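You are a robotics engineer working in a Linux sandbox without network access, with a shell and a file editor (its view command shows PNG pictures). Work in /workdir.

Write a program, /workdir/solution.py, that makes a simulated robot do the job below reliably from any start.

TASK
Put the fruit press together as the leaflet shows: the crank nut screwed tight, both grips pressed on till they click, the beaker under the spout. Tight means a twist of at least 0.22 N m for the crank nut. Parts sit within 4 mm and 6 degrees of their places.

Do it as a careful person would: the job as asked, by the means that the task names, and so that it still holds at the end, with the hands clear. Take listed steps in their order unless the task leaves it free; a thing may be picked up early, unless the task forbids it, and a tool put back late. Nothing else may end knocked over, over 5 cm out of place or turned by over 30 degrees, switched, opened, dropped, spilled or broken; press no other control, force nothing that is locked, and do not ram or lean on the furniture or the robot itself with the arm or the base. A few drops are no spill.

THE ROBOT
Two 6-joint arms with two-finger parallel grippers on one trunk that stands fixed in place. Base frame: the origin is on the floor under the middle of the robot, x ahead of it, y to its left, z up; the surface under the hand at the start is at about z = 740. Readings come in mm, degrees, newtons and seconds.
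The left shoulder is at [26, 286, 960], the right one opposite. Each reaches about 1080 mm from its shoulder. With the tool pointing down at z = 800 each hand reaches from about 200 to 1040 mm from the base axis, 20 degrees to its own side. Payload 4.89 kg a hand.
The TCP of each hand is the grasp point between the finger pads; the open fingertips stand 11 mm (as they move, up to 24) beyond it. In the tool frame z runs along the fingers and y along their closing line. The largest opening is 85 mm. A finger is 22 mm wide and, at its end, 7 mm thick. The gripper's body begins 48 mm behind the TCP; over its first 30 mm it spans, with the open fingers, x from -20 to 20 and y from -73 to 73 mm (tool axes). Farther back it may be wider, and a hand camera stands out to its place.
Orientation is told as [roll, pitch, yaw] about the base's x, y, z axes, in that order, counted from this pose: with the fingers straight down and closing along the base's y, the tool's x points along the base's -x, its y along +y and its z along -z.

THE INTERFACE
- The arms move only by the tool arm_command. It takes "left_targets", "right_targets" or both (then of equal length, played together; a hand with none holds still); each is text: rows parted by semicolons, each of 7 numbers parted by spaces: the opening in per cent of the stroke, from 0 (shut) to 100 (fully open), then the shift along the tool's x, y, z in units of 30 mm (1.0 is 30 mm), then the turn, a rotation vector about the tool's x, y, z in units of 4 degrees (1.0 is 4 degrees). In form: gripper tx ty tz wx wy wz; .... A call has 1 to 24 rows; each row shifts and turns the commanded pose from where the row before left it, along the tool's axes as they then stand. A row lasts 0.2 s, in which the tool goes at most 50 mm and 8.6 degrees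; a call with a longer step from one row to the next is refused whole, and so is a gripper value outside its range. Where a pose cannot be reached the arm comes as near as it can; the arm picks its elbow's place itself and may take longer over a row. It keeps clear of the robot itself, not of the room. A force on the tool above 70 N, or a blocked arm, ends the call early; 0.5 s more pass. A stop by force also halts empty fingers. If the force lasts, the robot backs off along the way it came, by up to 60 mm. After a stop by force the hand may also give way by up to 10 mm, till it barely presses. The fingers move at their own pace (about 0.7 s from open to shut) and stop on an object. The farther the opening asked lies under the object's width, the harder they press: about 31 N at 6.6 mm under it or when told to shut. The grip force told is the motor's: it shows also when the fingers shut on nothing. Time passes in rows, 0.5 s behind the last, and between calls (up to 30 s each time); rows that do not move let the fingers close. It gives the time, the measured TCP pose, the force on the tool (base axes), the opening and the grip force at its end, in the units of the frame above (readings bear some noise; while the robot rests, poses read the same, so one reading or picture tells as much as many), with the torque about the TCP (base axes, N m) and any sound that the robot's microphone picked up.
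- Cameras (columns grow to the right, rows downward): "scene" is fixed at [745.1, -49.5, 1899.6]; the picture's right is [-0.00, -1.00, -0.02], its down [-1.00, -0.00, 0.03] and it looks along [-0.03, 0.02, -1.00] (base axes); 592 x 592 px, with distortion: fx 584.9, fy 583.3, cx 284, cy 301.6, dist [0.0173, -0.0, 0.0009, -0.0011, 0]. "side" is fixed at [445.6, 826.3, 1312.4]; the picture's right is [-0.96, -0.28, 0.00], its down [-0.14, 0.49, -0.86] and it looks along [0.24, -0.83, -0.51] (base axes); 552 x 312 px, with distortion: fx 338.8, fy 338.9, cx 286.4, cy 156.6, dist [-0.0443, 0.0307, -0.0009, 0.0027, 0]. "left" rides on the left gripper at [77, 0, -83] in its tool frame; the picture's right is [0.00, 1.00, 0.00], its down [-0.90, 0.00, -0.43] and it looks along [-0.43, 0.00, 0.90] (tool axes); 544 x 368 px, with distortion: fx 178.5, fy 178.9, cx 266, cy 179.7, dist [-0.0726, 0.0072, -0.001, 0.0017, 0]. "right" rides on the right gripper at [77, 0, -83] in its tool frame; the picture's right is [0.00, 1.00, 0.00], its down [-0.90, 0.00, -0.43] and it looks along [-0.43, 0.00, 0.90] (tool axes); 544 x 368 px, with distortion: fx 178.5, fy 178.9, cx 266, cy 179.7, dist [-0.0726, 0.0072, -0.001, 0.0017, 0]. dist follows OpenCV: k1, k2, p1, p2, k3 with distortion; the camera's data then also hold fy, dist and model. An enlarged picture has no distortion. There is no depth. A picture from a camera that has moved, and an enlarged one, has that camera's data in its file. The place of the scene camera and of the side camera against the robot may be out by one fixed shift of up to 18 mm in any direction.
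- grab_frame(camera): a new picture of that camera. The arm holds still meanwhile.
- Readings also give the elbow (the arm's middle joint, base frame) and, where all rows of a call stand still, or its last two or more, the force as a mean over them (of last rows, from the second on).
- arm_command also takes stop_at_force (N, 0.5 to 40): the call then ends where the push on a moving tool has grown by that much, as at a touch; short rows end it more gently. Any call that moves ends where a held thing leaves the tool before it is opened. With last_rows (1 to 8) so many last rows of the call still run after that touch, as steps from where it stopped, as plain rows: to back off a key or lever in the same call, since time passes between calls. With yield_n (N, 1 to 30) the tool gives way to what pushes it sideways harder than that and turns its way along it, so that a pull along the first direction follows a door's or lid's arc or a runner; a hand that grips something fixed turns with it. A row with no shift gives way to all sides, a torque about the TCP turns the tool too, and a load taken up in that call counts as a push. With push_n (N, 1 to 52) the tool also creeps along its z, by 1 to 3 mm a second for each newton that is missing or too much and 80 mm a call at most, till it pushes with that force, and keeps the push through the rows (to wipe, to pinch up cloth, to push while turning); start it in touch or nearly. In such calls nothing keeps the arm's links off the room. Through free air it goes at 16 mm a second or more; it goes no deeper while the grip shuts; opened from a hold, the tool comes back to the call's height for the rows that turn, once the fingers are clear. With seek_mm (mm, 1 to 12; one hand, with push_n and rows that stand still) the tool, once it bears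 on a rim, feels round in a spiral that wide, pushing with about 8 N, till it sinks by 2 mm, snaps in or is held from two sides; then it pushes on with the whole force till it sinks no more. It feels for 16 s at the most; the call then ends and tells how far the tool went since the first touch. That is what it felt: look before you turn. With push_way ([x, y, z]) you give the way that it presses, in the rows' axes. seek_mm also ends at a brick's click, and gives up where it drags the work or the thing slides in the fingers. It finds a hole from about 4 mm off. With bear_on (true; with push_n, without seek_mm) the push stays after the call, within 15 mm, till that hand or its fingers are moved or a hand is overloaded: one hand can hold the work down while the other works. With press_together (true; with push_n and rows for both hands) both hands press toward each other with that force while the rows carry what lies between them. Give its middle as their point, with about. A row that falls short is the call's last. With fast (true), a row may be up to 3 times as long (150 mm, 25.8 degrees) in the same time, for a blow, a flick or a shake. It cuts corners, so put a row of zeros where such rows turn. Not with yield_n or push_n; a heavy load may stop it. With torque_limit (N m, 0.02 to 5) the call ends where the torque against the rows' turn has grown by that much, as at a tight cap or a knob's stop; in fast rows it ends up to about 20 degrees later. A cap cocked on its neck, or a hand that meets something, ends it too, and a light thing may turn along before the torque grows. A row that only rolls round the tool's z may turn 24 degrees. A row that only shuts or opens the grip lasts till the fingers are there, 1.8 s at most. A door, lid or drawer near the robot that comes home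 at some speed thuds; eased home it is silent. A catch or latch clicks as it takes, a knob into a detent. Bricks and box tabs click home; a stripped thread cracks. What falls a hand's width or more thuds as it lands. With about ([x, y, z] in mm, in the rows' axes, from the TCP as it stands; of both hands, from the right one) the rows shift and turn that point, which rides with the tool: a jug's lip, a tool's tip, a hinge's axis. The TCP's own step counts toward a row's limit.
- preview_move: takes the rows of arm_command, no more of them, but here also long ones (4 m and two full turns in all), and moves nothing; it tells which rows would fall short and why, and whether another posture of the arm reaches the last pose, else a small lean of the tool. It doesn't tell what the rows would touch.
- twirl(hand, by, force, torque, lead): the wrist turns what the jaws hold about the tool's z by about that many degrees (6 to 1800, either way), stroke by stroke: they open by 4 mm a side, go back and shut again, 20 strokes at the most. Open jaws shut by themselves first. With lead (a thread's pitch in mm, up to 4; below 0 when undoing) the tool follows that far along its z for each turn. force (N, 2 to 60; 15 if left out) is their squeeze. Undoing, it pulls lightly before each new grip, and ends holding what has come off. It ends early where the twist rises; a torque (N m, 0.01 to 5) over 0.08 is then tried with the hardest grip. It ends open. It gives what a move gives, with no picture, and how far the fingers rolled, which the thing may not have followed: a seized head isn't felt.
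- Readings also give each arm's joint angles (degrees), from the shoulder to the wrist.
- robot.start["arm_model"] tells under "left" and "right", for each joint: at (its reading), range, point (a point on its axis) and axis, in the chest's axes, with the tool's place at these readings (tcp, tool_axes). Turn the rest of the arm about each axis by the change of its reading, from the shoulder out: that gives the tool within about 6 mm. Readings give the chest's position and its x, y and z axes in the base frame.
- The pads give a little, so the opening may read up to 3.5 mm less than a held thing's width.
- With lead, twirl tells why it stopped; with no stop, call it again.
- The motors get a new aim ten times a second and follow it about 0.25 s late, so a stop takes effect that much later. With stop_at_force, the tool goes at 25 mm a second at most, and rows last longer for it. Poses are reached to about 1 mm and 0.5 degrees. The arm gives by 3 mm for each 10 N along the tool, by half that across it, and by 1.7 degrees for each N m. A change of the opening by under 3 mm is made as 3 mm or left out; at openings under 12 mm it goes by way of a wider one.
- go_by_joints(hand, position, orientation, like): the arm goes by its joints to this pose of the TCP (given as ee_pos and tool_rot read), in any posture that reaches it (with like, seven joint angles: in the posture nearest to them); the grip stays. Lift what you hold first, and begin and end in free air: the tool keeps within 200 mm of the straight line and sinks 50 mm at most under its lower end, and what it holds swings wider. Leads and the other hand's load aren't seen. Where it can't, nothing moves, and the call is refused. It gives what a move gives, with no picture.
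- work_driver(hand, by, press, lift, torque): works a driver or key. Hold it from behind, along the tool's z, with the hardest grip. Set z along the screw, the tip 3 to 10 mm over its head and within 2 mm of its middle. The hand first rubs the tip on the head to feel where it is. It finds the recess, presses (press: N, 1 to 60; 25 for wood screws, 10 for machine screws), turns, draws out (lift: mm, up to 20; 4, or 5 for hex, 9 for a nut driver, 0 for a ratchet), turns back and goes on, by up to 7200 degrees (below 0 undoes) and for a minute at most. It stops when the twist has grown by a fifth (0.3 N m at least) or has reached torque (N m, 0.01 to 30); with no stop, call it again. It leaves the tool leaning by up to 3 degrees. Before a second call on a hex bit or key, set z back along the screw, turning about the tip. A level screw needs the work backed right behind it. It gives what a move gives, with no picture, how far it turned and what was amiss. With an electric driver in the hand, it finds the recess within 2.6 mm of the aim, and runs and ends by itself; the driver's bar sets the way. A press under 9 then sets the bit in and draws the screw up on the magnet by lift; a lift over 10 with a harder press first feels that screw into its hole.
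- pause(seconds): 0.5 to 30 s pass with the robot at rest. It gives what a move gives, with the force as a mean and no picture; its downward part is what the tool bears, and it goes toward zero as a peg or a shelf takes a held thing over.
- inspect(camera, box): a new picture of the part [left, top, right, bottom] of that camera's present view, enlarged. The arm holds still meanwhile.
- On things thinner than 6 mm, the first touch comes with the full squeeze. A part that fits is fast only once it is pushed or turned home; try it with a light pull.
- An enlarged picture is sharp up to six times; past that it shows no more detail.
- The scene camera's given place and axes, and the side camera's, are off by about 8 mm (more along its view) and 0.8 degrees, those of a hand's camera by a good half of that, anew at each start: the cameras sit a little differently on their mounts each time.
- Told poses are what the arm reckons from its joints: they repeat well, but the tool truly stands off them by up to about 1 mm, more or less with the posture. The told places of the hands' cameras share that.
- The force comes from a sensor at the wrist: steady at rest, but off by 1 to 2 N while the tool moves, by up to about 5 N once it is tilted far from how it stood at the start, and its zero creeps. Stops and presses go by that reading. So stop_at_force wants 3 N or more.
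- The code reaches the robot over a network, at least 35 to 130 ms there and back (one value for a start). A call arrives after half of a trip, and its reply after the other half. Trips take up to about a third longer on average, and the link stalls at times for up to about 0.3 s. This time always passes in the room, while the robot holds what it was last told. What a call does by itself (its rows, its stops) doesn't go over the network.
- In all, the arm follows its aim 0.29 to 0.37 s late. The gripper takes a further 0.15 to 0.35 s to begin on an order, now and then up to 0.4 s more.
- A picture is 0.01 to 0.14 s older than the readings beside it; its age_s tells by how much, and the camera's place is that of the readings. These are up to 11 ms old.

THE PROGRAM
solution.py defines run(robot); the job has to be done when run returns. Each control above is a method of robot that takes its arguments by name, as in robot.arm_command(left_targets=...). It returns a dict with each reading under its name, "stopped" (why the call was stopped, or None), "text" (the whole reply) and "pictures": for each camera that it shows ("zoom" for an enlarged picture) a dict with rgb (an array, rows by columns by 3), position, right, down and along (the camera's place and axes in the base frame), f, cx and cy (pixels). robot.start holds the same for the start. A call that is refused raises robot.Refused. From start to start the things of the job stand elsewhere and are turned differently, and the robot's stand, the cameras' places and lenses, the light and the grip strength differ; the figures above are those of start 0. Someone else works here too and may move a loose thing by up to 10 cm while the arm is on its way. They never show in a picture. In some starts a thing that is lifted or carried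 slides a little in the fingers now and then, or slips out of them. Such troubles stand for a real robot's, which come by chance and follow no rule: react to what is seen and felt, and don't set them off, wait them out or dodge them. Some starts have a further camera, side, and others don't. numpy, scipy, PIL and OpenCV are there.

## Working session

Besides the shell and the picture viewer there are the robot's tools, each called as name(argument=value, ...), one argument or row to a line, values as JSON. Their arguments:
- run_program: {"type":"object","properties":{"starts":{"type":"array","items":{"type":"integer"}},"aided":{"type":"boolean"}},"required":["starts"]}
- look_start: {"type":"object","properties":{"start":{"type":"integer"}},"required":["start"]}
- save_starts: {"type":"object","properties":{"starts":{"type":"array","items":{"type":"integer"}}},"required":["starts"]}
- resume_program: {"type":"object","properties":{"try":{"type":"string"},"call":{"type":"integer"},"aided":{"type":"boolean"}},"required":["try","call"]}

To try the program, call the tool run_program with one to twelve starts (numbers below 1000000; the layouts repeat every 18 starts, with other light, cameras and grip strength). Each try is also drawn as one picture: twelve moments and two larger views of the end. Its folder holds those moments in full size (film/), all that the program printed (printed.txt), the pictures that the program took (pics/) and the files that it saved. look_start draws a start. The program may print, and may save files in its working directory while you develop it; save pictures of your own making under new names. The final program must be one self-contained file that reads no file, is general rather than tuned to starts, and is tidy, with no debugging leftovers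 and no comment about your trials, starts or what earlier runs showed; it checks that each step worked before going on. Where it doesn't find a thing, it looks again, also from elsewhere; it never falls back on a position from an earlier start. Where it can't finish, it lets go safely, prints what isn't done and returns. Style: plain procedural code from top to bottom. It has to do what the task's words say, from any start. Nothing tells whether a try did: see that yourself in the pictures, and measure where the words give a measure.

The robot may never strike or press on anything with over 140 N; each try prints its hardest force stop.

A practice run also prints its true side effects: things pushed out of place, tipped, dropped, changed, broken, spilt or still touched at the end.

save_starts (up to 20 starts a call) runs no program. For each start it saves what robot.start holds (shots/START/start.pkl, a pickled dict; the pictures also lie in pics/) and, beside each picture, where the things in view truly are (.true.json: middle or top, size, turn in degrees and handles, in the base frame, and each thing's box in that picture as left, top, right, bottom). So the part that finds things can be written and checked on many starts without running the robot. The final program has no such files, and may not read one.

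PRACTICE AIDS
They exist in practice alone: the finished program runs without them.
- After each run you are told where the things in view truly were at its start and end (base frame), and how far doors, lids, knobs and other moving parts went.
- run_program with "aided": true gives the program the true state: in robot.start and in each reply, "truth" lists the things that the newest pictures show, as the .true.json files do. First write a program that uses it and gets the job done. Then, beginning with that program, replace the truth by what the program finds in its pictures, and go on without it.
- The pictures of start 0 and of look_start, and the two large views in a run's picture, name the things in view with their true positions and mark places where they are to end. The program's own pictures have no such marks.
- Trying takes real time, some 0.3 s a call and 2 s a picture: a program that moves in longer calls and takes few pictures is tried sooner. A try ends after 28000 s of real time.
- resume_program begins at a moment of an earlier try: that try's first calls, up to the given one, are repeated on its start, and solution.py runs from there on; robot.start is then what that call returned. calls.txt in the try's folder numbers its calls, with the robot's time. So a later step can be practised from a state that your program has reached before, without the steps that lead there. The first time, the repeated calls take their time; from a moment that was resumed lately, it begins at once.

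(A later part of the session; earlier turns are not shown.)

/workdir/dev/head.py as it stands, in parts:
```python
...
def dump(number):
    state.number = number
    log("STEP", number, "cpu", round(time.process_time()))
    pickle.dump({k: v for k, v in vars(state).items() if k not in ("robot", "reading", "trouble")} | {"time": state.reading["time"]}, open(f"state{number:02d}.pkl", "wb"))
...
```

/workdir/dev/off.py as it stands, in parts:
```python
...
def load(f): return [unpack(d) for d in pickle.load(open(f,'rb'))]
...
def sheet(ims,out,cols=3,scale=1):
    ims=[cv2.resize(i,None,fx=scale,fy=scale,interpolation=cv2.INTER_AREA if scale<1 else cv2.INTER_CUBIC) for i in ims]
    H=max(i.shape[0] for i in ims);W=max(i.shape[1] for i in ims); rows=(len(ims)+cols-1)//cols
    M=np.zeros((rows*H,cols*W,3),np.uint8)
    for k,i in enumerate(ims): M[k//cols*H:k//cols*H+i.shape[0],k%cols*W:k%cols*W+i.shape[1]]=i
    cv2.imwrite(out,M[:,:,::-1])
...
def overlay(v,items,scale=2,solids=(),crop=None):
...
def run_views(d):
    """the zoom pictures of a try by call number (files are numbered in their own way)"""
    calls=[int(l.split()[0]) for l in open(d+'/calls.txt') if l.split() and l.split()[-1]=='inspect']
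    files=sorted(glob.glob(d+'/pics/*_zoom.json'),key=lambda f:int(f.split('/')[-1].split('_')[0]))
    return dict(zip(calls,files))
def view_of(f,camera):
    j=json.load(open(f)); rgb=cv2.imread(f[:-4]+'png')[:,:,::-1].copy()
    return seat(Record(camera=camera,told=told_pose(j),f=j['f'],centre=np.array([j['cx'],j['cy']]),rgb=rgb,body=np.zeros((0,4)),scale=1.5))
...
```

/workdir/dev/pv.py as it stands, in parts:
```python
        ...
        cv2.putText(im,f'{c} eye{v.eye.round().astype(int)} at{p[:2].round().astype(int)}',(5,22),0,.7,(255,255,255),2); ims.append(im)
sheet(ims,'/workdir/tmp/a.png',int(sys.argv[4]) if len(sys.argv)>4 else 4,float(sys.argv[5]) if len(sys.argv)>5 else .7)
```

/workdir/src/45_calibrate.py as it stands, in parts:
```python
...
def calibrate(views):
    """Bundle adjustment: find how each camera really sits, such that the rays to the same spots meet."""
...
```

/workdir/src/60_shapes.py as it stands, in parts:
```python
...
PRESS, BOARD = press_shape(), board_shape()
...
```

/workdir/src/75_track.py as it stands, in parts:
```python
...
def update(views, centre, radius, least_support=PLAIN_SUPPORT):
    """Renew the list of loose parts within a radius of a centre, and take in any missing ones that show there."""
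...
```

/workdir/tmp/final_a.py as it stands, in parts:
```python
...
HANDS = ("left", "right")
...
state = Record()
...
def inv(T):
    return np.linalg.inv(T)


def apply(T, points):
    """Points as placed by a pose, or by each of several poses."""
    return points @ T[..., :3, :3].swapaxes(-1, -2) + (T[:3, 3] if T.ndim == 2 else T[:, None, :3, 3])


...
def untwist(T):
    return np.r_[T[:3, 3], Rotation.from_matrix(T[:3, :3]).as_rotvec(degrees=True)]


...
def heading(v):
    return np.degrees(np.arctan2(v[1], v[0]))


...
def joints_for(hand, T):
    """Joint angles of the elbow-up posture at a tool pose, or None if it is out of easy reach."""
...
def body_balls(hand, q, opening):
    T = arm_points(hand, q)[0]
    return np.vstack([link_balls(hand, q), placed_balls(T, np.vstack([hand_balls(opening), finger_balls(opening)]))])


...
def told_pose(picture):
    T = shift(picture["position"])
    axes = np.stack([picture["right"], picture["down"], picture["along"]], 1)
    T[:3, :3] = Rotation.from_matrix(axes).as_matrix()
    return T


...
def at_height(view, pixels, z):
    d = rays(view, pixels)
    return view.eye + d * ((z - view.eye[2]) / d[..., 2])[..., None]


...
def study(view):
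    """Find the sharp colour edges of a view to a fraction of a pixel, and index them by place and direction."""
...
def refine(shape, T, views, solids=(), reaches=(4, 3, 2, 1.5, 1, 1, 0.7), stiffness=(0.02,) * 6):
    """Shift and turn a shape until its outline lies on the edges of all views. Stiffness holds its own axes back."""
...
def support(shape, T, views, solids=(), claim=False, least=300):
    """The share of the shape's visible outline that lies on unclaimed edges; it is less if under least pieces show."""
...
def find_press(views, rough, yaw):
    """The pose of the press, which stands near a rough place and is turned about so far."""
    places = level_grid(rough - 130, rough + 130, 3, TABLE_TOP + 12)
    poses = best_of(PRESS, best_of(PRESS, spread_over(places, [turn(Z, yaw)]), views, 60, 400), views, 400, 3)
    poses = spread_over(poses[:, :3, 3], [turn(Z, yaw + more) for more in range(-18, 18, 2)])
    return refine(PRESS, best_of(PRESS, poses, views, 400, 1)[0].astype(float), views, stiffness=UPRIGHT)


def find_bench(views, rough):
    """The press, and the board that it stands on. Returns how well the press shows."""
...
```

run_program(
  starts=[111,112,115],
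  aided=true,
)

```text
start 111: the program ran to its end; ended at 1718 s after 894 calls; force stops 0; side effects: none; picture: runs/024_start111/film.png
truly, at the start (base frame, mm): drain disc middle [787.0, -193.0, 762.0], turned 6.0 degrees; pressing plate middle [795.0, -320.0, 765.0], turned -90.0 degrees; packing block middle [652.0, -131.0, 770.0], turned -31.0 degrees; packing block middle [676.0, -276.0, 770.0], turned 149.0 degrees; thrust washer middle [613.0, -404.0, 755.0], turned -163.0 degrees; oak stave middle [628.0, 454.0, 807.0], turned -32.0 degrees; oak stave middle [535.0, 215.0, 766.0], turned -50.0 degrees; oak stave middle [533.0, 345.0, 807.0], turned 61.0 degrees; oak stave middle [549.0, 144.0, 771.0], turned -97.0 degrees; oak stave middle [568.0, 78.0, 757.0], turned -177.0 degrees; oak stave middle [669.0, 383.0, 757.0], turned -178.0 degrees; oak stave middle [688.0, 240.0, 757.0], turned 142.0 degrees; oak stave middle [597.0, 322.0, 807.0], turned 43.0 degrees; oak stave middle [532.0, 114.0, 757.0], turned 5.0 degrees; oak stave middle [832.0, 239.0, 757.0], turned -168.0 degrees; iron hoop middle [775.0, 360.0, 761.0], turned -90.0 degrees
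truly, at the end (base frame, mm): drain disc middle [751.0, 30.0, 828.0], turned 6.0 degrees; pressing plate middle [751.0, 30.0, 851.0], turned -10.0 degrees; packing block middle [751.0, 30.0, 882.0], turned 34.0 degrees; packing block middle [750.0, 30.0, 918.0], turned 162.0 degrees; thrust washer middle [750.0, 31.0, 941.0], turned -40.0 degrees; oak stave middle [802.0, -9.0, 873.0], turned 54.0 degrees; oak stave middle [770.0, -32.0, 873.0], turned -161.0 degrees; oak stave middle [802.0, 67.0, 873.0], turned -54.0 degrees; oak stave middle [770.0, 92.0, 873.0], turned 162.0 degrees; oak stave middle [697.0, 68.0, 873.0], turned -126.0 degrees; oak stave middle [685.0, 30.0, 873.0], turned -90.0 degrees; oak stave middle [730.0, 92.0, 873.0], turned -162.0 degrees; oak stave middle [815.0, 29.0, 873.0], turned -90.0 degrees; oak stave middle [698.0, -8.0, 873.0], turned -54.0 degrees; oak stave middle [730.0, -31.0, 873.0], turned 162.0 degrees; iron hoop middle [750.0, 30.0, 921.0], turned -61.0 degrees

start 112: the program ran to its end; ended at 1716 s after 850 calls; force stops 0; side effects: none; picture: runs/024_start112/film.png
truly, at the start (base frame, mm): drain disc middle [751.0, -88.0, 762.0], turned 7.0 degrees; pressing plate middle [814.0, -247.0, 765.0], turned 0.0 degrees; packing block middle [646.0, -12.0, 770.0], turned -5.0 degrees; packing block middle [571.0, -154.0, 770.0], turned -81.0 degrees; thrust washer middle [673.0, -303.0, 756.0], turned -99.0 degrees; oak stave middle [529.0, 527.0, 757.0], turned 168.0 degrees; oak stave middle [554.0, 458.0, 807.0], turned -90.0 degrees; oak stave middle [690.0, 333.0, 757.0], turned -179.0 degrees; oak stave middle [569.0, 273.0, 799.0], turned 176.0 degrees; oak stave middle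 [534.0, 217.0, 757.0], turned 48.0 degrees; oak stave middle [578.0, 433.0, 773.0], turned -52.0 degrees; oak stave middle [664.0, 452.0, 807.0], turned 11.0 degrees; oak stave middle [731.0, 291.0, 757.0], turned 11.0 degrees; oak stave middle [754.0, 362.0, 807.0], turned -167.0 degrees; oak stave middle [531.0, 371.0, 766.0], turned -87.0 degrees; iron hoop middle [775.0, 460.0, 761.0], turned -90.0 degrees
truly, at the end (base frame, mm): drain disc middle [751.0, 131.0, 828.0], turned -15.0 degrees; pressing plate middle [750.0, 131.0, 851.0], turned -28.0 degrees; packing block middle [750.0, 130.0, 918.0], turned 53.0 degrees; packing block middle [751.0, 130.0, 882.0], turned -108.0 degrees; thrust washer middle [751.0, 130.0, 941.0], turned 11.0 degrees; oak stave middle [685.0, 130.0, 873.0], turned -90.0 degrees; oak stave middle [803.0, 93.0, 873.0], turned -126.0 degrees; oak stave middle [697.0, 92.0, 873.0], turned -54.0 degrees; oak stave middle [816.0, 130.0, 873.0], turned 90.0 degrees; oak stave middle [698.0, 168.0, 873.0], turned 54.0 degrees; oak stave middle [771.0, 191.0, 873.0], turned 162.0 degrees; oak stave middle [803.0, 168.0, 873.0], turned -54.0 degrees; oak stave middle [730.0, 191.0, 873.0], turned 18.0 degrees; oak stave middle [771.0, 68.0, 873.0], turned -162.0 degrees; oak stave middle [730.0, 69.0, 873.0], turned 162.0 degrees; iron hoop middle [751.0, 129.0, 921.0], turned -121.0 degrees

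start 115: the program ran to its end; ended at 1629 s after 816 calls; force stops 0; side effects: none; picture: runs/024_start115/film.png
truly, at the start (base frame, mm): drain disc middle [854.0, -141.0, 762.0], turned 96.0 degrees; pressing plate middle [897.0, -298.0, 765.0], turned 157.0 degrees; packing block middle [725.0, -110.0, 770.0], turned -90.0 degrees; packing block middle [716.0, -208.0, 770.0], turned 178.0 degrees; thrust washer middle [703.0, -274.0, 757.0], turned -62.0 degrees; oak stave middle [632.0, 446.0, 807.0], turned -104.0 degrees; oak stave middle [721.0, 360.0, 757.0], turned -169.0 degrees; oak stave middle [853.0, 298.0, 757.0], turned -113.0 degrees; oak stave middle [608.0, 61.0, 757.0], turned 32.0 degrees; oak stave middle [659.0, 273.0, 807.0], turned -115.0 degrees; oak stave middle [576.0, 363.0, 757.0], turned -178.0 degrees; oak stave middle [761.0, 252.0, 757.0], turned -177.0 degrees; oak stave middle [720.0, 251.0, 807.0], turned 63.0 degrees; oak stave middle [638.0, 335.0, 807.0], turned 78.0 degrees; oak stave middle [687.0, -55.0, 757.0], turned 131.0 degrees; iron hoop middle [825.0, 410.0, 761.0], turned -90.0 degrees
truly, at the end (base frame, mm): drain disc middle [801.0, 80.0, 828.0], turned 153.0 degrees; pressing plate middle [799.0, 80.0, 851.0], turned -114.0 degrees; packing block middle [800.0, 80.0, 918.0], turned -37.0 degrees; packing block middle [801.0, 80.0, 882.0], turned -125.0 degrees; thrust washer middle [800.0, 80.0, 941.0], turned 10.0 degrees; oak stave middle [852.0, 118.0, 873.0], turned 126.0 degrees; oak stave middle [747.0, 118.0, 873.0], turned 54.0 degrees; oak stave middle [747.0, 42.0, 873.0], turned 126.0 degrees; oak stave middle [781.0, 141.0, 873.0], turned 18.0 degrees;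 oak stave middle [820.0, 18.0, 873.0], turned -162.0 degrees; oak stave middle [735.0, 80.0, 873.0], turned 90.0 degrees; oak stave middle [820.0, 142.0, 873.0], turned 162.0 degrees; oak stave middle [852.0, 41.0, 873.0], turned 54.0 degrees; oak stave middle [865.0, 79.0, 873.0], turned -90.0 degrees; oak stave middle [780.0, 19.0, 873.0], turned -18.0 degrees; iron hoop middle [800.0, 80.0, 921.0], turned -74.0 degrees
```

```bash
cd /workdir && for d in runs/024_*; do echo "== $d"; grep -E "bench|SETBACK|CRASH|END|shove|follow|not there|put down|bore" $d/log.txt | cut -c1-170; done; sed -n '1,/STEP 4/p' runs/024_start112/log.txt | cut -c1-150; grep -h "bench" runs/02[0-2]_*/log.txt | awk '{print $(NF-7),$(NF-6),$(NF-5)}' | cut -c1-40 | head -0
```

```text
== runs/024_start111
113#80 bench scene [728.  28. 752.] 0.39574223703269734 0.5668536682730007 41 [749.9  30.  751.6] 179.8656374415533
257#144 SETBACK the block has moved
629#356 SETBACK a part slipped out of the fingers
830#458 SETBACK a part slipped out of the fingers
1063#573 SETBACK a part slipped out of the fingers
1153#627 shove left [671.4 318.  779.1] [-1.8 47.8  0. ] [ 0.  0. -1.] -90 3
1166#631 SETBACK the stave cannot be grasped
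1718#894 END cpu 196
== runs/024_start112
107#78 bench scene [736. 124. 752.] 0.48933352221605086 0.5207745656161546 40 [750.8 129.6 751.6] -179.97721036813797
706#393 SETBACK a part slipped out of the fingers
1143#605 SETBACK the hoop does not find its place
1594#782 follow press [ 0.6 -0.7  1.5 -0.  -0.  -0.2] 0.4766813804458856
1612#793   bore {} 2.5 [-3.2 -0.9 -0.3  0.2 -0.  -0.1]
1716#850 END cpu 195
== runs/024_start115
110#78 bench scene [800.  76. 752.] 0.35655362519279804 0.5613806126026379 40 [799.8  79.7 752.3] 179.85804803148105
1135#599 SETBACK the washer does not find its place
1581#778   bore {} 3.3 [-0.8 -0.3 -3.2 -0.  -0.2 -0.1]
1581#778 SETBACK the beaker does not find its place
1599#793   bore {} 3.7 [-1.  -0.  -3.6 -0.1 -0.1 -0.1]
1599#793 SETBACK the beaker does not find its place
1628#816 END cpu 181
107#78 bench scene [736. 124. 752.] 0.48933352221605086 0.5207745656161546 40 [750.8 129.6 751.6] -179.97721036813797
107#78 update [700.7 130.4 752. ] 700 40 0 gr79 ho71 pl68 bl67 gr66 wa66 bl63 di62 cr50 be49 st68 st66 st65 st65 st61 st61 st66 st56 st55 st55
107#78 STEP 0 cpu 45
148#84 update [752.3 -88.7 761.1] 95 3 1 di59
148#84 pick disc right [751.7 -88.9 761.9] size 32 46 cost 3.7 tilt 37 True
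156#87   last look 0.6 0.7 542
160#89   shut 32.1 35.7 [0.6, 0.8, 1.7]
171#94   anchor left [ 0.6 -0.2  0.2 -0.1] 0.54 489
171#96   anchor right [-0.7  1.   0.3  0. ] 0.41 391
171#96   held right disc [56. 61. 54. 47. 42.] [ 0.3 -0.6 -1.4 -0.4  1.4  0.3] 2.0
179#98    TRUTH disc:0.9/z831/t1
181#99    TRUTH disc:1.4/z828/t0
181#99   feel right 7.7 [1.7, 1.4, 2.0] [-3.9 -0.4 -6.6 -0.1 -0.3 -0.1]
181#99   set True 1.6 [1.7, 1.4, 2.0]
184#103   anchor left [ 0.7 -0.4  0.1  0.1] 0.55 457
184#105   anchor right [-0.4  0.9  0.5  0. ] 0.43 439
184#105   sight disc [66. 66.] [ 0.8  0.4  0.4  0.2 -0.7 -0.4]
184#105 STEP 1 cpu 47
199#112 update [ 815.7 -247.4  763.7] 95 3 1 pl65
199#112 pick plate right [ 814.7 -248.3  763.2] size 42 56 cost 3.8 tilt 35 True
206#115   last look 0.67 1.4 145
210#117   shut 42.0 35.5 [1.5, 0.0, 5.0]
220#123   anchor left [ 0.6 -0.3  0.1 -0.1] 0.57 464
220#125   anchor right [-0.7  0.9  0.2  0.1] 0.4 383
220#125   held right plate [51. 62. 55. 44. 29.] [-1.  -1.4 -1.9 -0.4 -0.   0.3] 2.5
228#127    TRUTH plate:1.6/z854/t0
229#128    TRUTH plate:1.6/z851/t0
229#128   feel right 8.0 [1.8, 0.7, 0.2] [-4.1 -0.6 -6.8 -0.1 -0.3  0. ]
229#128   set True 2.0 [1.8, 0.7, 0.2]
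232#132   anchor left [ 1.  -0.6  0.7 -0.2] 0.47 445
232#134   anchor right [-0.7  0.8  0.1  0.1] 0.38 421
232#134   sight plate [68. 68.] [ 0.1  0.5  0.5  0.  -0.4 -0.1]
232#134 STEP 2 cpu 50
240#140 update [ 571.9 -154.7  768.2] 95 3 1 bl70
240#140 pick block right [ 571.7 -155.6  769.1] size 48 62 cost 4.7 tilt 36 True
248#143   last look 0.82 1.5 78
253#145   shut 47.1 35.8 [0.8, 0.8, 1.4]
262#150   anchor left [ 0.9 -0.4  0.3  0. ] 0.51 418
262#152   anchor right [-0.6  0.8 -0.1  0.3] 0.44 325
262#152   held right block [67. 67. 38. 36. 44.] [-0.5 -0.9 -0.6 -0.6  0.1  0.5] 1.1
270#155   feel right 7.2 [1.8, 1.0, 2.7] [-4.3 -0.3 -5.8 -0.   0.1  0.1]
270#155   set True 1.2 [1.8, 1.0, 2.7]
273#159   anchor left [ 0.9 -0.3  0.3 -0. ] 0.5 418
273#161   anchor right [-0.5  1.  -0.1 -0.1] 0.38 350
273#161   sight block [79. 79.] [ 0.9  0.6  0.5  0.1 -0.3 -3.3]
273#161 STEP 3 cpu 54
280#167 update [647.2 -12.5 769. ] 95 3 1 bl72
280#167 pick block right [646.7 -13.  769.6] size 48 62 cost 4.6 tilt 35 True
287#170   last look 0.82 1.4 77
292#172   shut 46.8 35.2 [0.5, 1.8, 1.8]
300#177   anchor left [ 0.8 -0.3  0.2 -0. ] 0.49 391
300#179   anchor right [-0.9  0.7  0.1  0.2] 0.39 293
300#179   held right block [70. 70. 43. 43. 32.] [-0.  -0.8 -0.6 -0.1 -0.3  0.1] 1.0
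307#182   feel right 6.9 [1.8, 1.2, 2.5] [-4.2 -0.3 -5.5 -0.  -0.2  0.3]
307#182   set True 0.9 [1.8, 1.2, 2.5]
310#186   anchor left [ 0.8 -0.4  0.3 -0. ] 0.53 391
310#188   anchor right [-0.6  0.8  0.   0.1] 0.37 338
310#188   sight block [79. 79.] [ 0.2 -0.6  0.6 -0.3 -0.1  0.8]
310#188 STEP 4 cpu 57
```

```bash
cd /workdir && cat > dev/boot.py <<'EOF'
# boot(final_run_dir, dev_run_dir_of_same_start): redo the survey offline from the recorded pictures
exec(open('/workdir/dev/off.py').read())
def camera_of(f):
    j=json.load(open(f)); T=told_pose(j)
    if T[2,3]>1500: return 'scene'
    return j.get('camera') or j.get('of')
def full_view(f,camera,point=None):
    v=view_of(f,camera); p=at_height(v,np.array(v.rgb.shape[1::-1])/2,770) if point is None else point
    v.scale=v.f/np.linalg.norm(p-v.eye)
    if camera in HANDS:
        q=joints_for(camera,v.told@inv(state.mount[camera]))
        if q is not None: v.body=body_balls(camera,q,state.opening[camera])
    return v
def boot(d,dev):
    vars(state).update(pickle.load(open(dev+'/state00.pkl','rb'))); ref=Record(trim=dict(state.trim),press=state.press.copy())
    R=run_views(d); cs=sorted(R); views=[]; cam='left'; state.opening={h:85. for h in HANDS}
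    for c in state.trim: state.trim[c]=np.eye(4)
    prev=None; scene_seen=0
    for c in cs[1:]:
        if json.load(open(R[c]))['position'][2]>1500:
            scene_seen+=1; views.append(full_view(R[c],'scene'))
            if scene_seen==8: break
            continue
        T=told_pose(json.load(open(R[c])))
        if prev is not None and cam=='left' and c-prev>2 and len(views)>15: cam='right'
        views.append(full_view(R[c],cam)); prev=c
    return R,views,ref
EOF
cat runs/023_start112/pics/005_zoom.json | head -c 700; echo; cat > tmp/b1.py <<'EOF'
exec(open('/workdir/dev/boot.py').read())
for s in (112,115,111):
  for run in ('023','024'):
    R,views,ref=boot(f'/workdir/runs/{run}_start{s}',f'/workdir/runs/024_start{s}')
    dbt=calibrate(views); sc=find_bench(views,ref.press[:3,3])
    print(s,run,''.join(v.camera[0] for v in views),round(dbt,2),round(sc,2),state.press[:3,3],ref.press[:3,3])
    for h in HANDS: print('   ',h,untwist(state.trim[h]),untwist(ref.trim[h]))
    pickle.dump((state.trim,state.press,state.board),open(f'/workdir/tmp/boot{run}_{s}.pkl','wb'))
EOF
OMP_NUM_THREADS=1 python tmp/b1.py
```

```text
112 023 lllllllllllllllllrrrrrrrrrrrrrrrssssssss 0.52 0.52 [750.76 129.65 752.01] [750.85 129.61 751.57]
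    left [ 4.   -0.94  3.07 -0.18  0.12 -0.4 ] [ 4.54 -1.25  3.4  -0.19  0.05 -0.4 ]
    right [-4.21 -5.58  4.54 -0.01  0.52 -0.34] [-4.05 -6.03  4.75 -0.02  0.49 -0.36]
112 024 lllllllllllllllllrrrrrrrrrrrrrrrssssssss 0.49 0.52 [750.83 129.58 751.56] [750.85 129.61 751.57]
    left [ 4.54 -1.25  3.4  -0.19  0.05 -0.4 ] [ 4.54 -1.25  3.4  -0.19  0.05 -0.4 ]
    right [-4.05 -6.03  4.75 -0.02  0.49 -0.36] [-4.05 -6.03  4.75 -0.02  0.49 -0.36]
115 023 lllllllllllllllllrrrrrrrrrrrrrrrssssssss 0.37 0.56 [799.68  79.61 752.41] [799.75  79.68 752.26]
    left [ 4.83  6.62  1.12 -0.07  0.48  0.31] [ 4.52  6.48  1.04 -0.09  0.53  0.32]
    right [ 6.52 -0.19  2.83 -0.19  0.45  0.35] [ 6.23  0.05  2.86 -0.17  0.51  0.35]
115 024 lllllllllllllllllrrrrrrrrrrrrrrrssssssss 0.36 0.56 [799.69  79.62 752.3 ] [799.75  79.68 752.26]
    left [ 4.52  6.48  1.04 -0.09  0.53  0.32] [ 4.52  6.48  1.04 -0.09  0.53  0.32]
    right [ 6.23  0.05  2.86 -0.17  0.51  0.35] [ 6.23  0.05  2.86 -0.17  0.51  0.35]
111 023 lllllllllllllllllrrrrrrrrrrrrrrrrssssssss 0.37 0.57 [749.76  29.96 751.6 ] [749.89  30.04 751.63]
    left [ 1.16 -3.25 -0.5  -0.1  -0.28 -0.08] [ 1.08 -3.25 -0.39 -0.1  -0.28 -0.08]
    right [-4.86 -0.62  2.57  0.07  0.18  0.59] [-4.72 -0.89  2.37  0.02  0.17  0.58]
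111 024 lllllllllllllllllrrrrrrrrrrrrrrrrssssssss 0.4 0.57 [749.85  29.95 751.71] [749.89  30.04 751.63]
    left [ 1.08 -3.25 -0.39 -0.1  -0.28 -0.08] [ 1.08 -3.25 -0.39 -0.1  -0.28 -0.08]
    right [-4.72 -0.89  2.37  0.02  0.17  0.58] [-4.72 -0.89  2.37  0.02  0.17  0.58]cat: runs/023_start112/pics/005_zoom.json: No such file or directory
```

```bash
cd /workdir && cat > tmp/b2.py <<'EOF'
exec(open('/workdir/dev/boot.py').read())
R,_,ref=boot('/workdir/runs/023_start112','/workdir/runs/024_start112')
state.trim,state.press,state.board=pickle.load(open('/workdir/tmp/boot023_112.pkl','rb')); state.fitted=[]
ims=[]
def anch(c,cam,op=85):
    state.opening[cam]=op; wide=study(full_view(R[c],cam,apply(state.press,[20,0,60])))
    seen=refine(PRESS,state.press,[wide],[],reaches=(2.5,2,1.5,1,1,0.7),stiffness=(3,3,3,1e7,1e7,40))
    print(c,cam,untwist(inv(state.press)@seen),round(support(PRESS,seen,[wide],[],least=0),2),wide.eye.round())
    im=overlay(wide,[(PRESS,seen)],1); cv2.putText(im,str(c),(5,25),0,.9,(255,255,255),2); ims.append(im)
for c,cam in ((94,'left'),(96,'right'),(134,'left'),(136,'right'),(163,'left'),(165,'right'),(208,'left'),(210,'right'),(226,'left'),(228,'right'),(242,'left'),(244,'right')): anch(c,cam,85 if cam=='left' else 40)
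for cs in ((100,102,104,106),(169,171,173,175),(214,216,218,220)):
    state.opening['left']=85; views=[full_view(R[c],'left') for c in cs]
    seen=find_press(views,state.press[:3,3],heading(state.press[:3,0])); print('follow',untwist(inv(state.press)@seen),support(PRESS,seen,views))
sheet(ims,'/workdir/tmp/a.png',4,.7)
EOF
OMP_NUM_THREADS=1 python tmp/b2.py; sed -n '88,132p' runs/023_start112/calls.txt | awk '{printf "%s:%s:%s ", $1, $2, substr($NF,1,1)}'
```

```text
94 left [ 0.66 -0.18  0.11  0.   -0.    0.01] 0.53 [ 613.  294. 1025.]
96 right [-0.24  0.87  0.45  0.    0.    0.06] 0.28 [ 659.   56. 1027.]
134 left [ 0.69 -0.4   0.19  0.   -0.   -0.01] 0.54 [ 612.  296. 1025.]
136 right [-0.84  0.89  0.55  0.    0.    0.02] 0.39 [ 658.   59. 1028.]
163 left [ 0.68 -0.25 -0.18  0.   -0.    0.01] 0.52 [ 612.  295. 1026.]
165 right [-0.73  0.62  0.14  0.    0.   -0.01] 0.36 [ 657.   63. 1031.]
208 left [ 0.83 -0.61  0.42  0.    0.   -0.03] 0.43 [ 612.  296. 1030.]
210 right [-0.98  0.81  0.    0.    0.    0.08] 0.36 [ 661.   58. 1032.]
226 left [ 1.1  -0.45  0.51  0.   -0.    0.22] 0.51 [ 548.  204. 1030.]
228 right [-0.7   0.96  0.12  0.    0.   -0.04] 0.34 [ 660.   58. 1032.]
242 left [ 1.19 -0.89  0.64  0.    0.   -0.04] 0.45 [ 574.  254. 1030.]
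244 right [-0.76  0.73 -0.02  0.    0.    0.02] 0.35 [ 656.   59. 1034.]
follow [ 0.61 -0.91  0.41 -0.   -0.01 -0.16] 0.6161747568209168
follow [ 0.57 -1.23  0.01 -0.   -0.01  0.  ] 0.5792096914294043
follow [ 0.62 -1.22  0.24 -0.   -0.01 -0.11] 0.5071592179076132
88:157.5:a 89:159.7:a 90:162.8:a 91:166.8:a 92:170.3:a 93:170.3:i 94:170.4:i 95:170.6:i 96:170.7:i 97:177.0:a 98:179.2:a 99:183.1:a 100:183.1:i 101:184.9:a 102:185.0:i 103:188.3:a 104:188.4:i 105:190.4:a 106:190.5:i 107:195.4:a 108:201.8:a 109:202.7:a 110:204.5:a 111:204.6:i 112:207.2:a 113:207.3:i 114:210.7:a 115:210.8:i 116:213.4:a 117:213.5:i 118:217.3:a 119:217.4:i 120:220.0:a 121:220.1:i 122:221.9:a 123:222.0:i 124:228.6:a 125:229.5:a 126:232.5:a 127:232.5:i 128:235.2:a 129:237.3:a 130:240.4:a 131:244.1:a 132:247.6:a 
```

View /workdir/tmp/a.png

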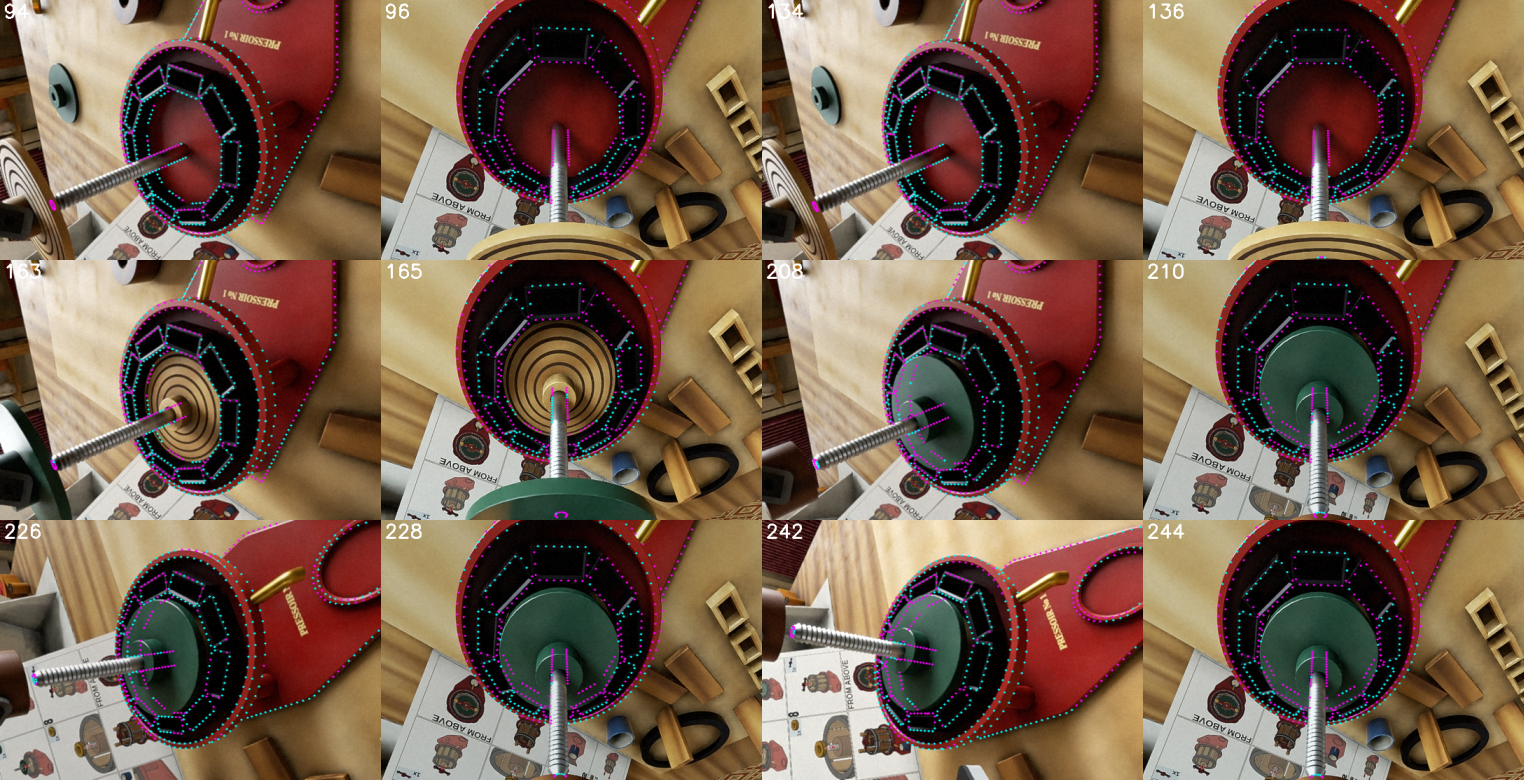

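```bash
cd /workdir; ls; ls runs | tail -15; wc -l src/*.py
```

```text
dev
pics
runs
shots
solution.py
src
start0
tmp
022_start69
022_start70
022_start72
023_start109
023_start110
023_start111
023_start112
023_start113
023_start114
023_start115
023_start116
023_start125
024_start111
024_start112
024_start115
   116 src/10_math.py
   106 src/20_arm.py
   180 src/30_motion.py
    95 src/40_camera.py
    80 src/45_calibrate.py
    74 src/50_edges.py
   161 src/55_fit.py
    72 src/60_shapes.py
   261 src/65_search.py
   293 src/70_grasps.py
   187 src/75_track.py
   257 src/80_hands.py
   253 src/85_job.py
  2135 total
```

```bash
cd /workdir; cat src/75_track.py
```

```text
# ---------------------------------------------------------------- keeping track of things

def middle_of(part):
    return apply(part.pose, SHAPES[part.kind].middle)


def nearer_hand(point):
    return "left" if point[1] > state.press[1, 3] else "right"


def spot_press(camera):
    """Rough middle of the press, from one wide picture."""
    middle = np.array([620.0, 50.0, TABLE_TOP + 40])
    views = look(camera, middle, -Z, 560, 400) if camera in HANDS else [snap(camera, middle, 600)]
    poses = spread_over(level_grid((300, -400), (1000, 500), 4, TABLE_TOP + 12), [turn(Z, 180)])
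    return best_of(PRESS, best_of(PRESS, poses, views, 80, 1500), views, 500, 1)[0, :3, 3].astype(float)


def calibration_views(hand, centre):
    """Views of the press and the leaflet with the hand turned many ways."""
    side, views = 1 if hand == "left" else -1, []
    for lean, azimuth, reach, rolls in ((38, 0, 300, (0, 30, -30)), (35, -70, 420, (70, 40)), (30, 60, 330, (-60, -30)),
                                        (10, 0, 330, (-100, -70, -40)), (15, 0, 360, (100, 70, 40))):
        views += look(hand, centre + [70, 40, 60], downward(lean, side * azimuth), reach, 140, rolls=side * np.array(rolls))
    return views


def bench_views(hand, centre, start, far_tiles=()):
    """Views of the hand's half of the bench."""
    side = 1 if hand == "left" else -1
    tiles = (*far_tiles, (20, 130), (20, 410), (-180, 410), (-180, 130))
    return [view for x, y in tiles for view in look_around(hand, centre + [x, side * y, 30], 370, 150, start=start)]


def overhead_views(centre, rows=(-160, 20)):
    return [snap("scene", centre + [x, y, 10], 190) for x in rows for y in (-420, -140, 140, 420)]


def furnish():
    """Set up the standing obstacles: the press, its board, the leaflet and what lies behind that."""
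    leaflet = box(state.board @ shift(LEAFLET_FOOT) @ turn(Y, 30) @ shift(40, 0, 170), [40, LEAFLET_HALF, 175])
    behind = box(state.board @ shift(440, 0, 200), [100, 700, 260])
    state.furniture = moved(PRESS.solids, state.press) + moved(BOARD.solids, state.board) + [leaflet, behind]


def survey(camera):
    """Find how the cameras sit, and where the press and the parts are; one camera gives the first rough idea."""
    for hand in HANDS:
        park(hand)
    centre, views = spot_press(camera), []
    state.furniture = [box(shift(centre - 50 * X), [220, 640, 115]), tube(shift(centre), 100, 0, 220), box(shift(centre + 330 * X), [170, 640, 290])]
    for hand in HANDS:
        views += calibration_views(hand, centre) + bench_views(hand, centre, 0)
        park(hand)
    views += overhead_views(centre)
    doubt = calibrate(views)
    score = find_bench(views, centre)
    log("bench", camera, centre, doubt, score, len(views), state.press[:3, 3], heading(state.press[:3, 0]))  #D
    if score < 0.35 or doubt > 2.5:
        raise Setback("the press is not to be seen well")
    furnish()
    update(views, state.board[:3, 3], 700)


def fresh_side():
    """An azimuth that earlier looks have not come from."""
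    return state.random.uniform(0, 360)


def update(views, centre, radius, least_support=PLAIN_SUPPORT):
    """Renew the list of loose parts within a radius of a centre, and take in any missing ones that show there."""
    inside = [part for part in state.loose if np.linalg.norm((middle_of(part) - centre)[:2]) < radius]
    outside = [part for part in state.loose if part.score >= PLAIN_SUPPORT and not any(part is other for other in inside)]
    elsewhere = outside + state.fitted + [held for held in state.held.values() if held]
    wanted = {kind: count - sum(part.kind == kind for part in elsewhere) for kind, count in COUNTS.items()}
    wanted = {kind: count for kind, count in wanted.items() if count > 0}
    found = find_parts(views, wanted, outside + state.fitted, inside, centre, radius + 25, least_support)
    for part in found:
        same = [old for old in inside if old.kind == part.kind and np.linalg.norm(middle_of(old) - middle_of(part)) < 20]
        part.setbacks = max([old.setbacks for old in same], default=0)
    state.loose = outside + found
    log("update", centre, radius, len(views), len(inside), brief(found))  #D


def look_for_lost():
    """Look round the spots where parts went missing."""
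    for kind in list(state.lost_at):
        spot = np.r_[state.lost_at.pop(kind)[:2], state.press[2, 3] + 20]
        state.missed.add(kind)
        update(look_around(nearer_hand(spot), spot, 370, 180, count=4, start=fresh_side()), spot, 160)


def search_bench():
    """Look all over the bench from new sides, also for parts that show only faintly."""
    centre, views = state.press[:3, 3], []
    for hand in HANDS:
        views += bench_views(hand, centre, fresh_side(), far_tiles=((190, 280), (190, 500)))
        park(hand)
    update(views + overhead_views(centre, (-160, 20, 200)), state.board[:3, 3], 700, FAINT_SUPPORT)


def follow_press(hand):
    """Find the press and its board again, in case they have been shifted."""
    park(OTHER[hand])
    views = look_around(hand, apply(state.press, [20, 0, 60]), 400, 200, count=4, start=fresh_side())
    seen = find_press(views, state.press[:3, 3], heading(state.press[:3, 0]))
    log("follow press", untwist(inv(state.press) @ seen), support(PRESS, seen, views, solids_of(state.fitted)))  #D
    if support(PRESS, seen, views, solids_of(state.fitted)) > 0.35:
        for part in state.fitted:
            part.pose = seen @ inv(state.press) @ part.pose
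        boards = [refine(BOARD, T @ state.board, views, stiffness=UPRIGHT) for T in (HOME, seen @ inv(state.press))]
        state.press, state.board = seen, max(boards, key=lambda T: support(BOARD, T, views))
        furnish()


def anchored(camera, point, radius):
    """An enlarged picture whose place is set against the press, as that shows from the same spot. Returns a list of it, or none."""
    views = []
    try:
        views.append(snap(camera, point, radius))
        views[0].astray = False
        wide = study(snap(camera, apply(state.press, [20, 0, 60]), 125))
    except Setback:
        return views
    solids = solids_of(state.fitted)
    if len(visible(PRESS, state.press, wide, solids)) > 90:
        seen = refine(PRESS, state.press, [wide], solids, reaches=(2.5, 2, 1.5, 1, 1, 0.7), stiffness=(3, 3, 3, 1e7, 1e7, 40))
        offset, angle = apart(state.press, seen)
        views[0].astray = offset > 3.5 or angle > 2 or support(PRESS, seen, [wide], solids, least=0) < 0.28
        log("  anchor", camera, untwist(inv(state.press) @ seen)[[0, 1, 2, 5]], round(support(PRESS, seen, [wide], solids, least=0), 2), len(visible(PRESS, state.press, wide, solids)))  #D
        if not views[0].astray:
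            views[0].told = state.press @ inv(seen) @ views[0].told
    return [seat(views[0])]


def take_post(watcher, point, across, swerve, other):
    """Bring the empty hand to where its camera sees a point from the side, as nearly along a direction as may be, clear of the other balls."""
    natural, state.opening[watcher] = -50 if watcher == "left" else 50, 85.0
    options = [(azimuth, tilt) for azimuth in natural + np.arange(-60, 61, 15) for tilt in (60, 42)]
    options.sort(key=lambda o: abs(o[0] - natural - swerve) / 100 + (60 - o[1]) / 50 - abs(apply(turn(Z, o[0] - swerve), X) @ across))
    for (azimuth, tilt), reach in itertools.product(options, (250, 320)):
        T = viewpoint(watcher, point, downward(tilt, azimuth), reach, rolls=range(-180, 180, 45), margin=25.0, other=other)
        if T is not None:
            return travel(watcher, T)


def measure_held(hand, views):
    """Find from the views how the held part sits in the fingers. Returns how far that is from what was believed, inf if it does not show."""
    held = state.held[hand]
    shape, tool, solids = SHAPES[held.kind], state.aim[hand], solids_of(state.fitted)
    pad, stiffness = shift(0, 0, finger_tip(held.size) - 10), (0.5,) * 5 + (0.02 if held.kind == "crank" else 1e8,)
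    turns = np.array([pad @ turn(Y, angle) @ inv(pad) for angle in np.arange(-30, 30.1, 1.5)])
    slides = spread_over(level_grid((-12, -12), (13, 19), 1.5, 0)[:, [0, 2, 1]], turns)
    poses = best_of(shape, best_of(shape, tool @ slides @ held.pose, views, 24, 600), views, 120, 600)
    poses = [tool @ held.pose] + list(poses[distinct(shape, poses, 4, 5)])
    if held.kind == "crank":
        poses += [poses[0] @ turn(Z, spin) for spin in (-15, -8, 8, 15)]
    poses = [refine(shape, T, views, solids, reaches=(3, 2, 1.5, 1, 1, 0.7), stiffness=stiffness) for T in poses]
    jumps = np.array([np.linalg.norm(apply(T, shape.skin) - apply(tool @ held.pose, shape.skin), axis=1).mean() for T in poses])
    scores = np.array([support(shape, T, views, solids, least=60) for T in poses])
    best = np.argmax(scores - 0.012 * np.minimum(jumps, 10))
    log("  held", hand, held.kind, np.round(100 * scores), untwist(inv(pad) @ inv(tool) @ poses[best] @ inv(held.pose) @ pad), round(jumps[best], 1))  #D
    show("held", views, [(shape, poses[best])], solids)  #D
    if scores[best] < 0.3:
        return np.inf
    held.pose = inv(tool) @ poses[best]
    return jumps[best]


def sight_part(kind, place, views):
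    """How a part shows on or over its place on the press: its pose, and whether it is there at all and whether it is home."""
    shape, solids = SHAPES[kind], moved(PRESS.solids, state.press) + solids_of(state.fitted)
    spins = [turn(Z, yaw) for yaw in range(0, 180 if kind == "crank" else 1, 3)]
    leans = [turn(Z, yaw) @ turn(X, lean) @ turn(Z, -yaw) for yaw in range(0, 360, 30) for lean in (3, 6)] if kind == "hoop" else []
    poses = best_of(shape, np.array([shift(0, 0, rise) @ place @ T for rise in np.arange(-4, 21, 1.0) for T in spins + leans]), views, 200, 1)
    poses = [refine(shape, T, views, solids, stiffness=(2,) * 6) for T in (place, poses[0])]
    scores = [support(shape, T, views, solids, least=100) for T in poses]
    seen = poses[int(scores[1] > scores[0] + 0.04)]
    error = apply(inv(place) @ seen, shape.middle) - shape.middle
    aside, lean = np.hypot(error[0], error[1]), min(slope(seen[:3, 2]), slope(-seen[:3, 2]))
    rise = seen[2, 3] - place[2, 3]
    log("  sight", kind, np.round(100 * np.array(scores)), untwist(inv(place) @ seen))  #D
    show("sight", views, [(shape, seen)], solids)  #D
    there = max(scores) > 0.38 and aside < 6 and lean < 12
    return Record(kind=kind, pose=seen, there=there, home=there and np.hypot(aside, rise) < 3.2 and lean < 4.5)
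```

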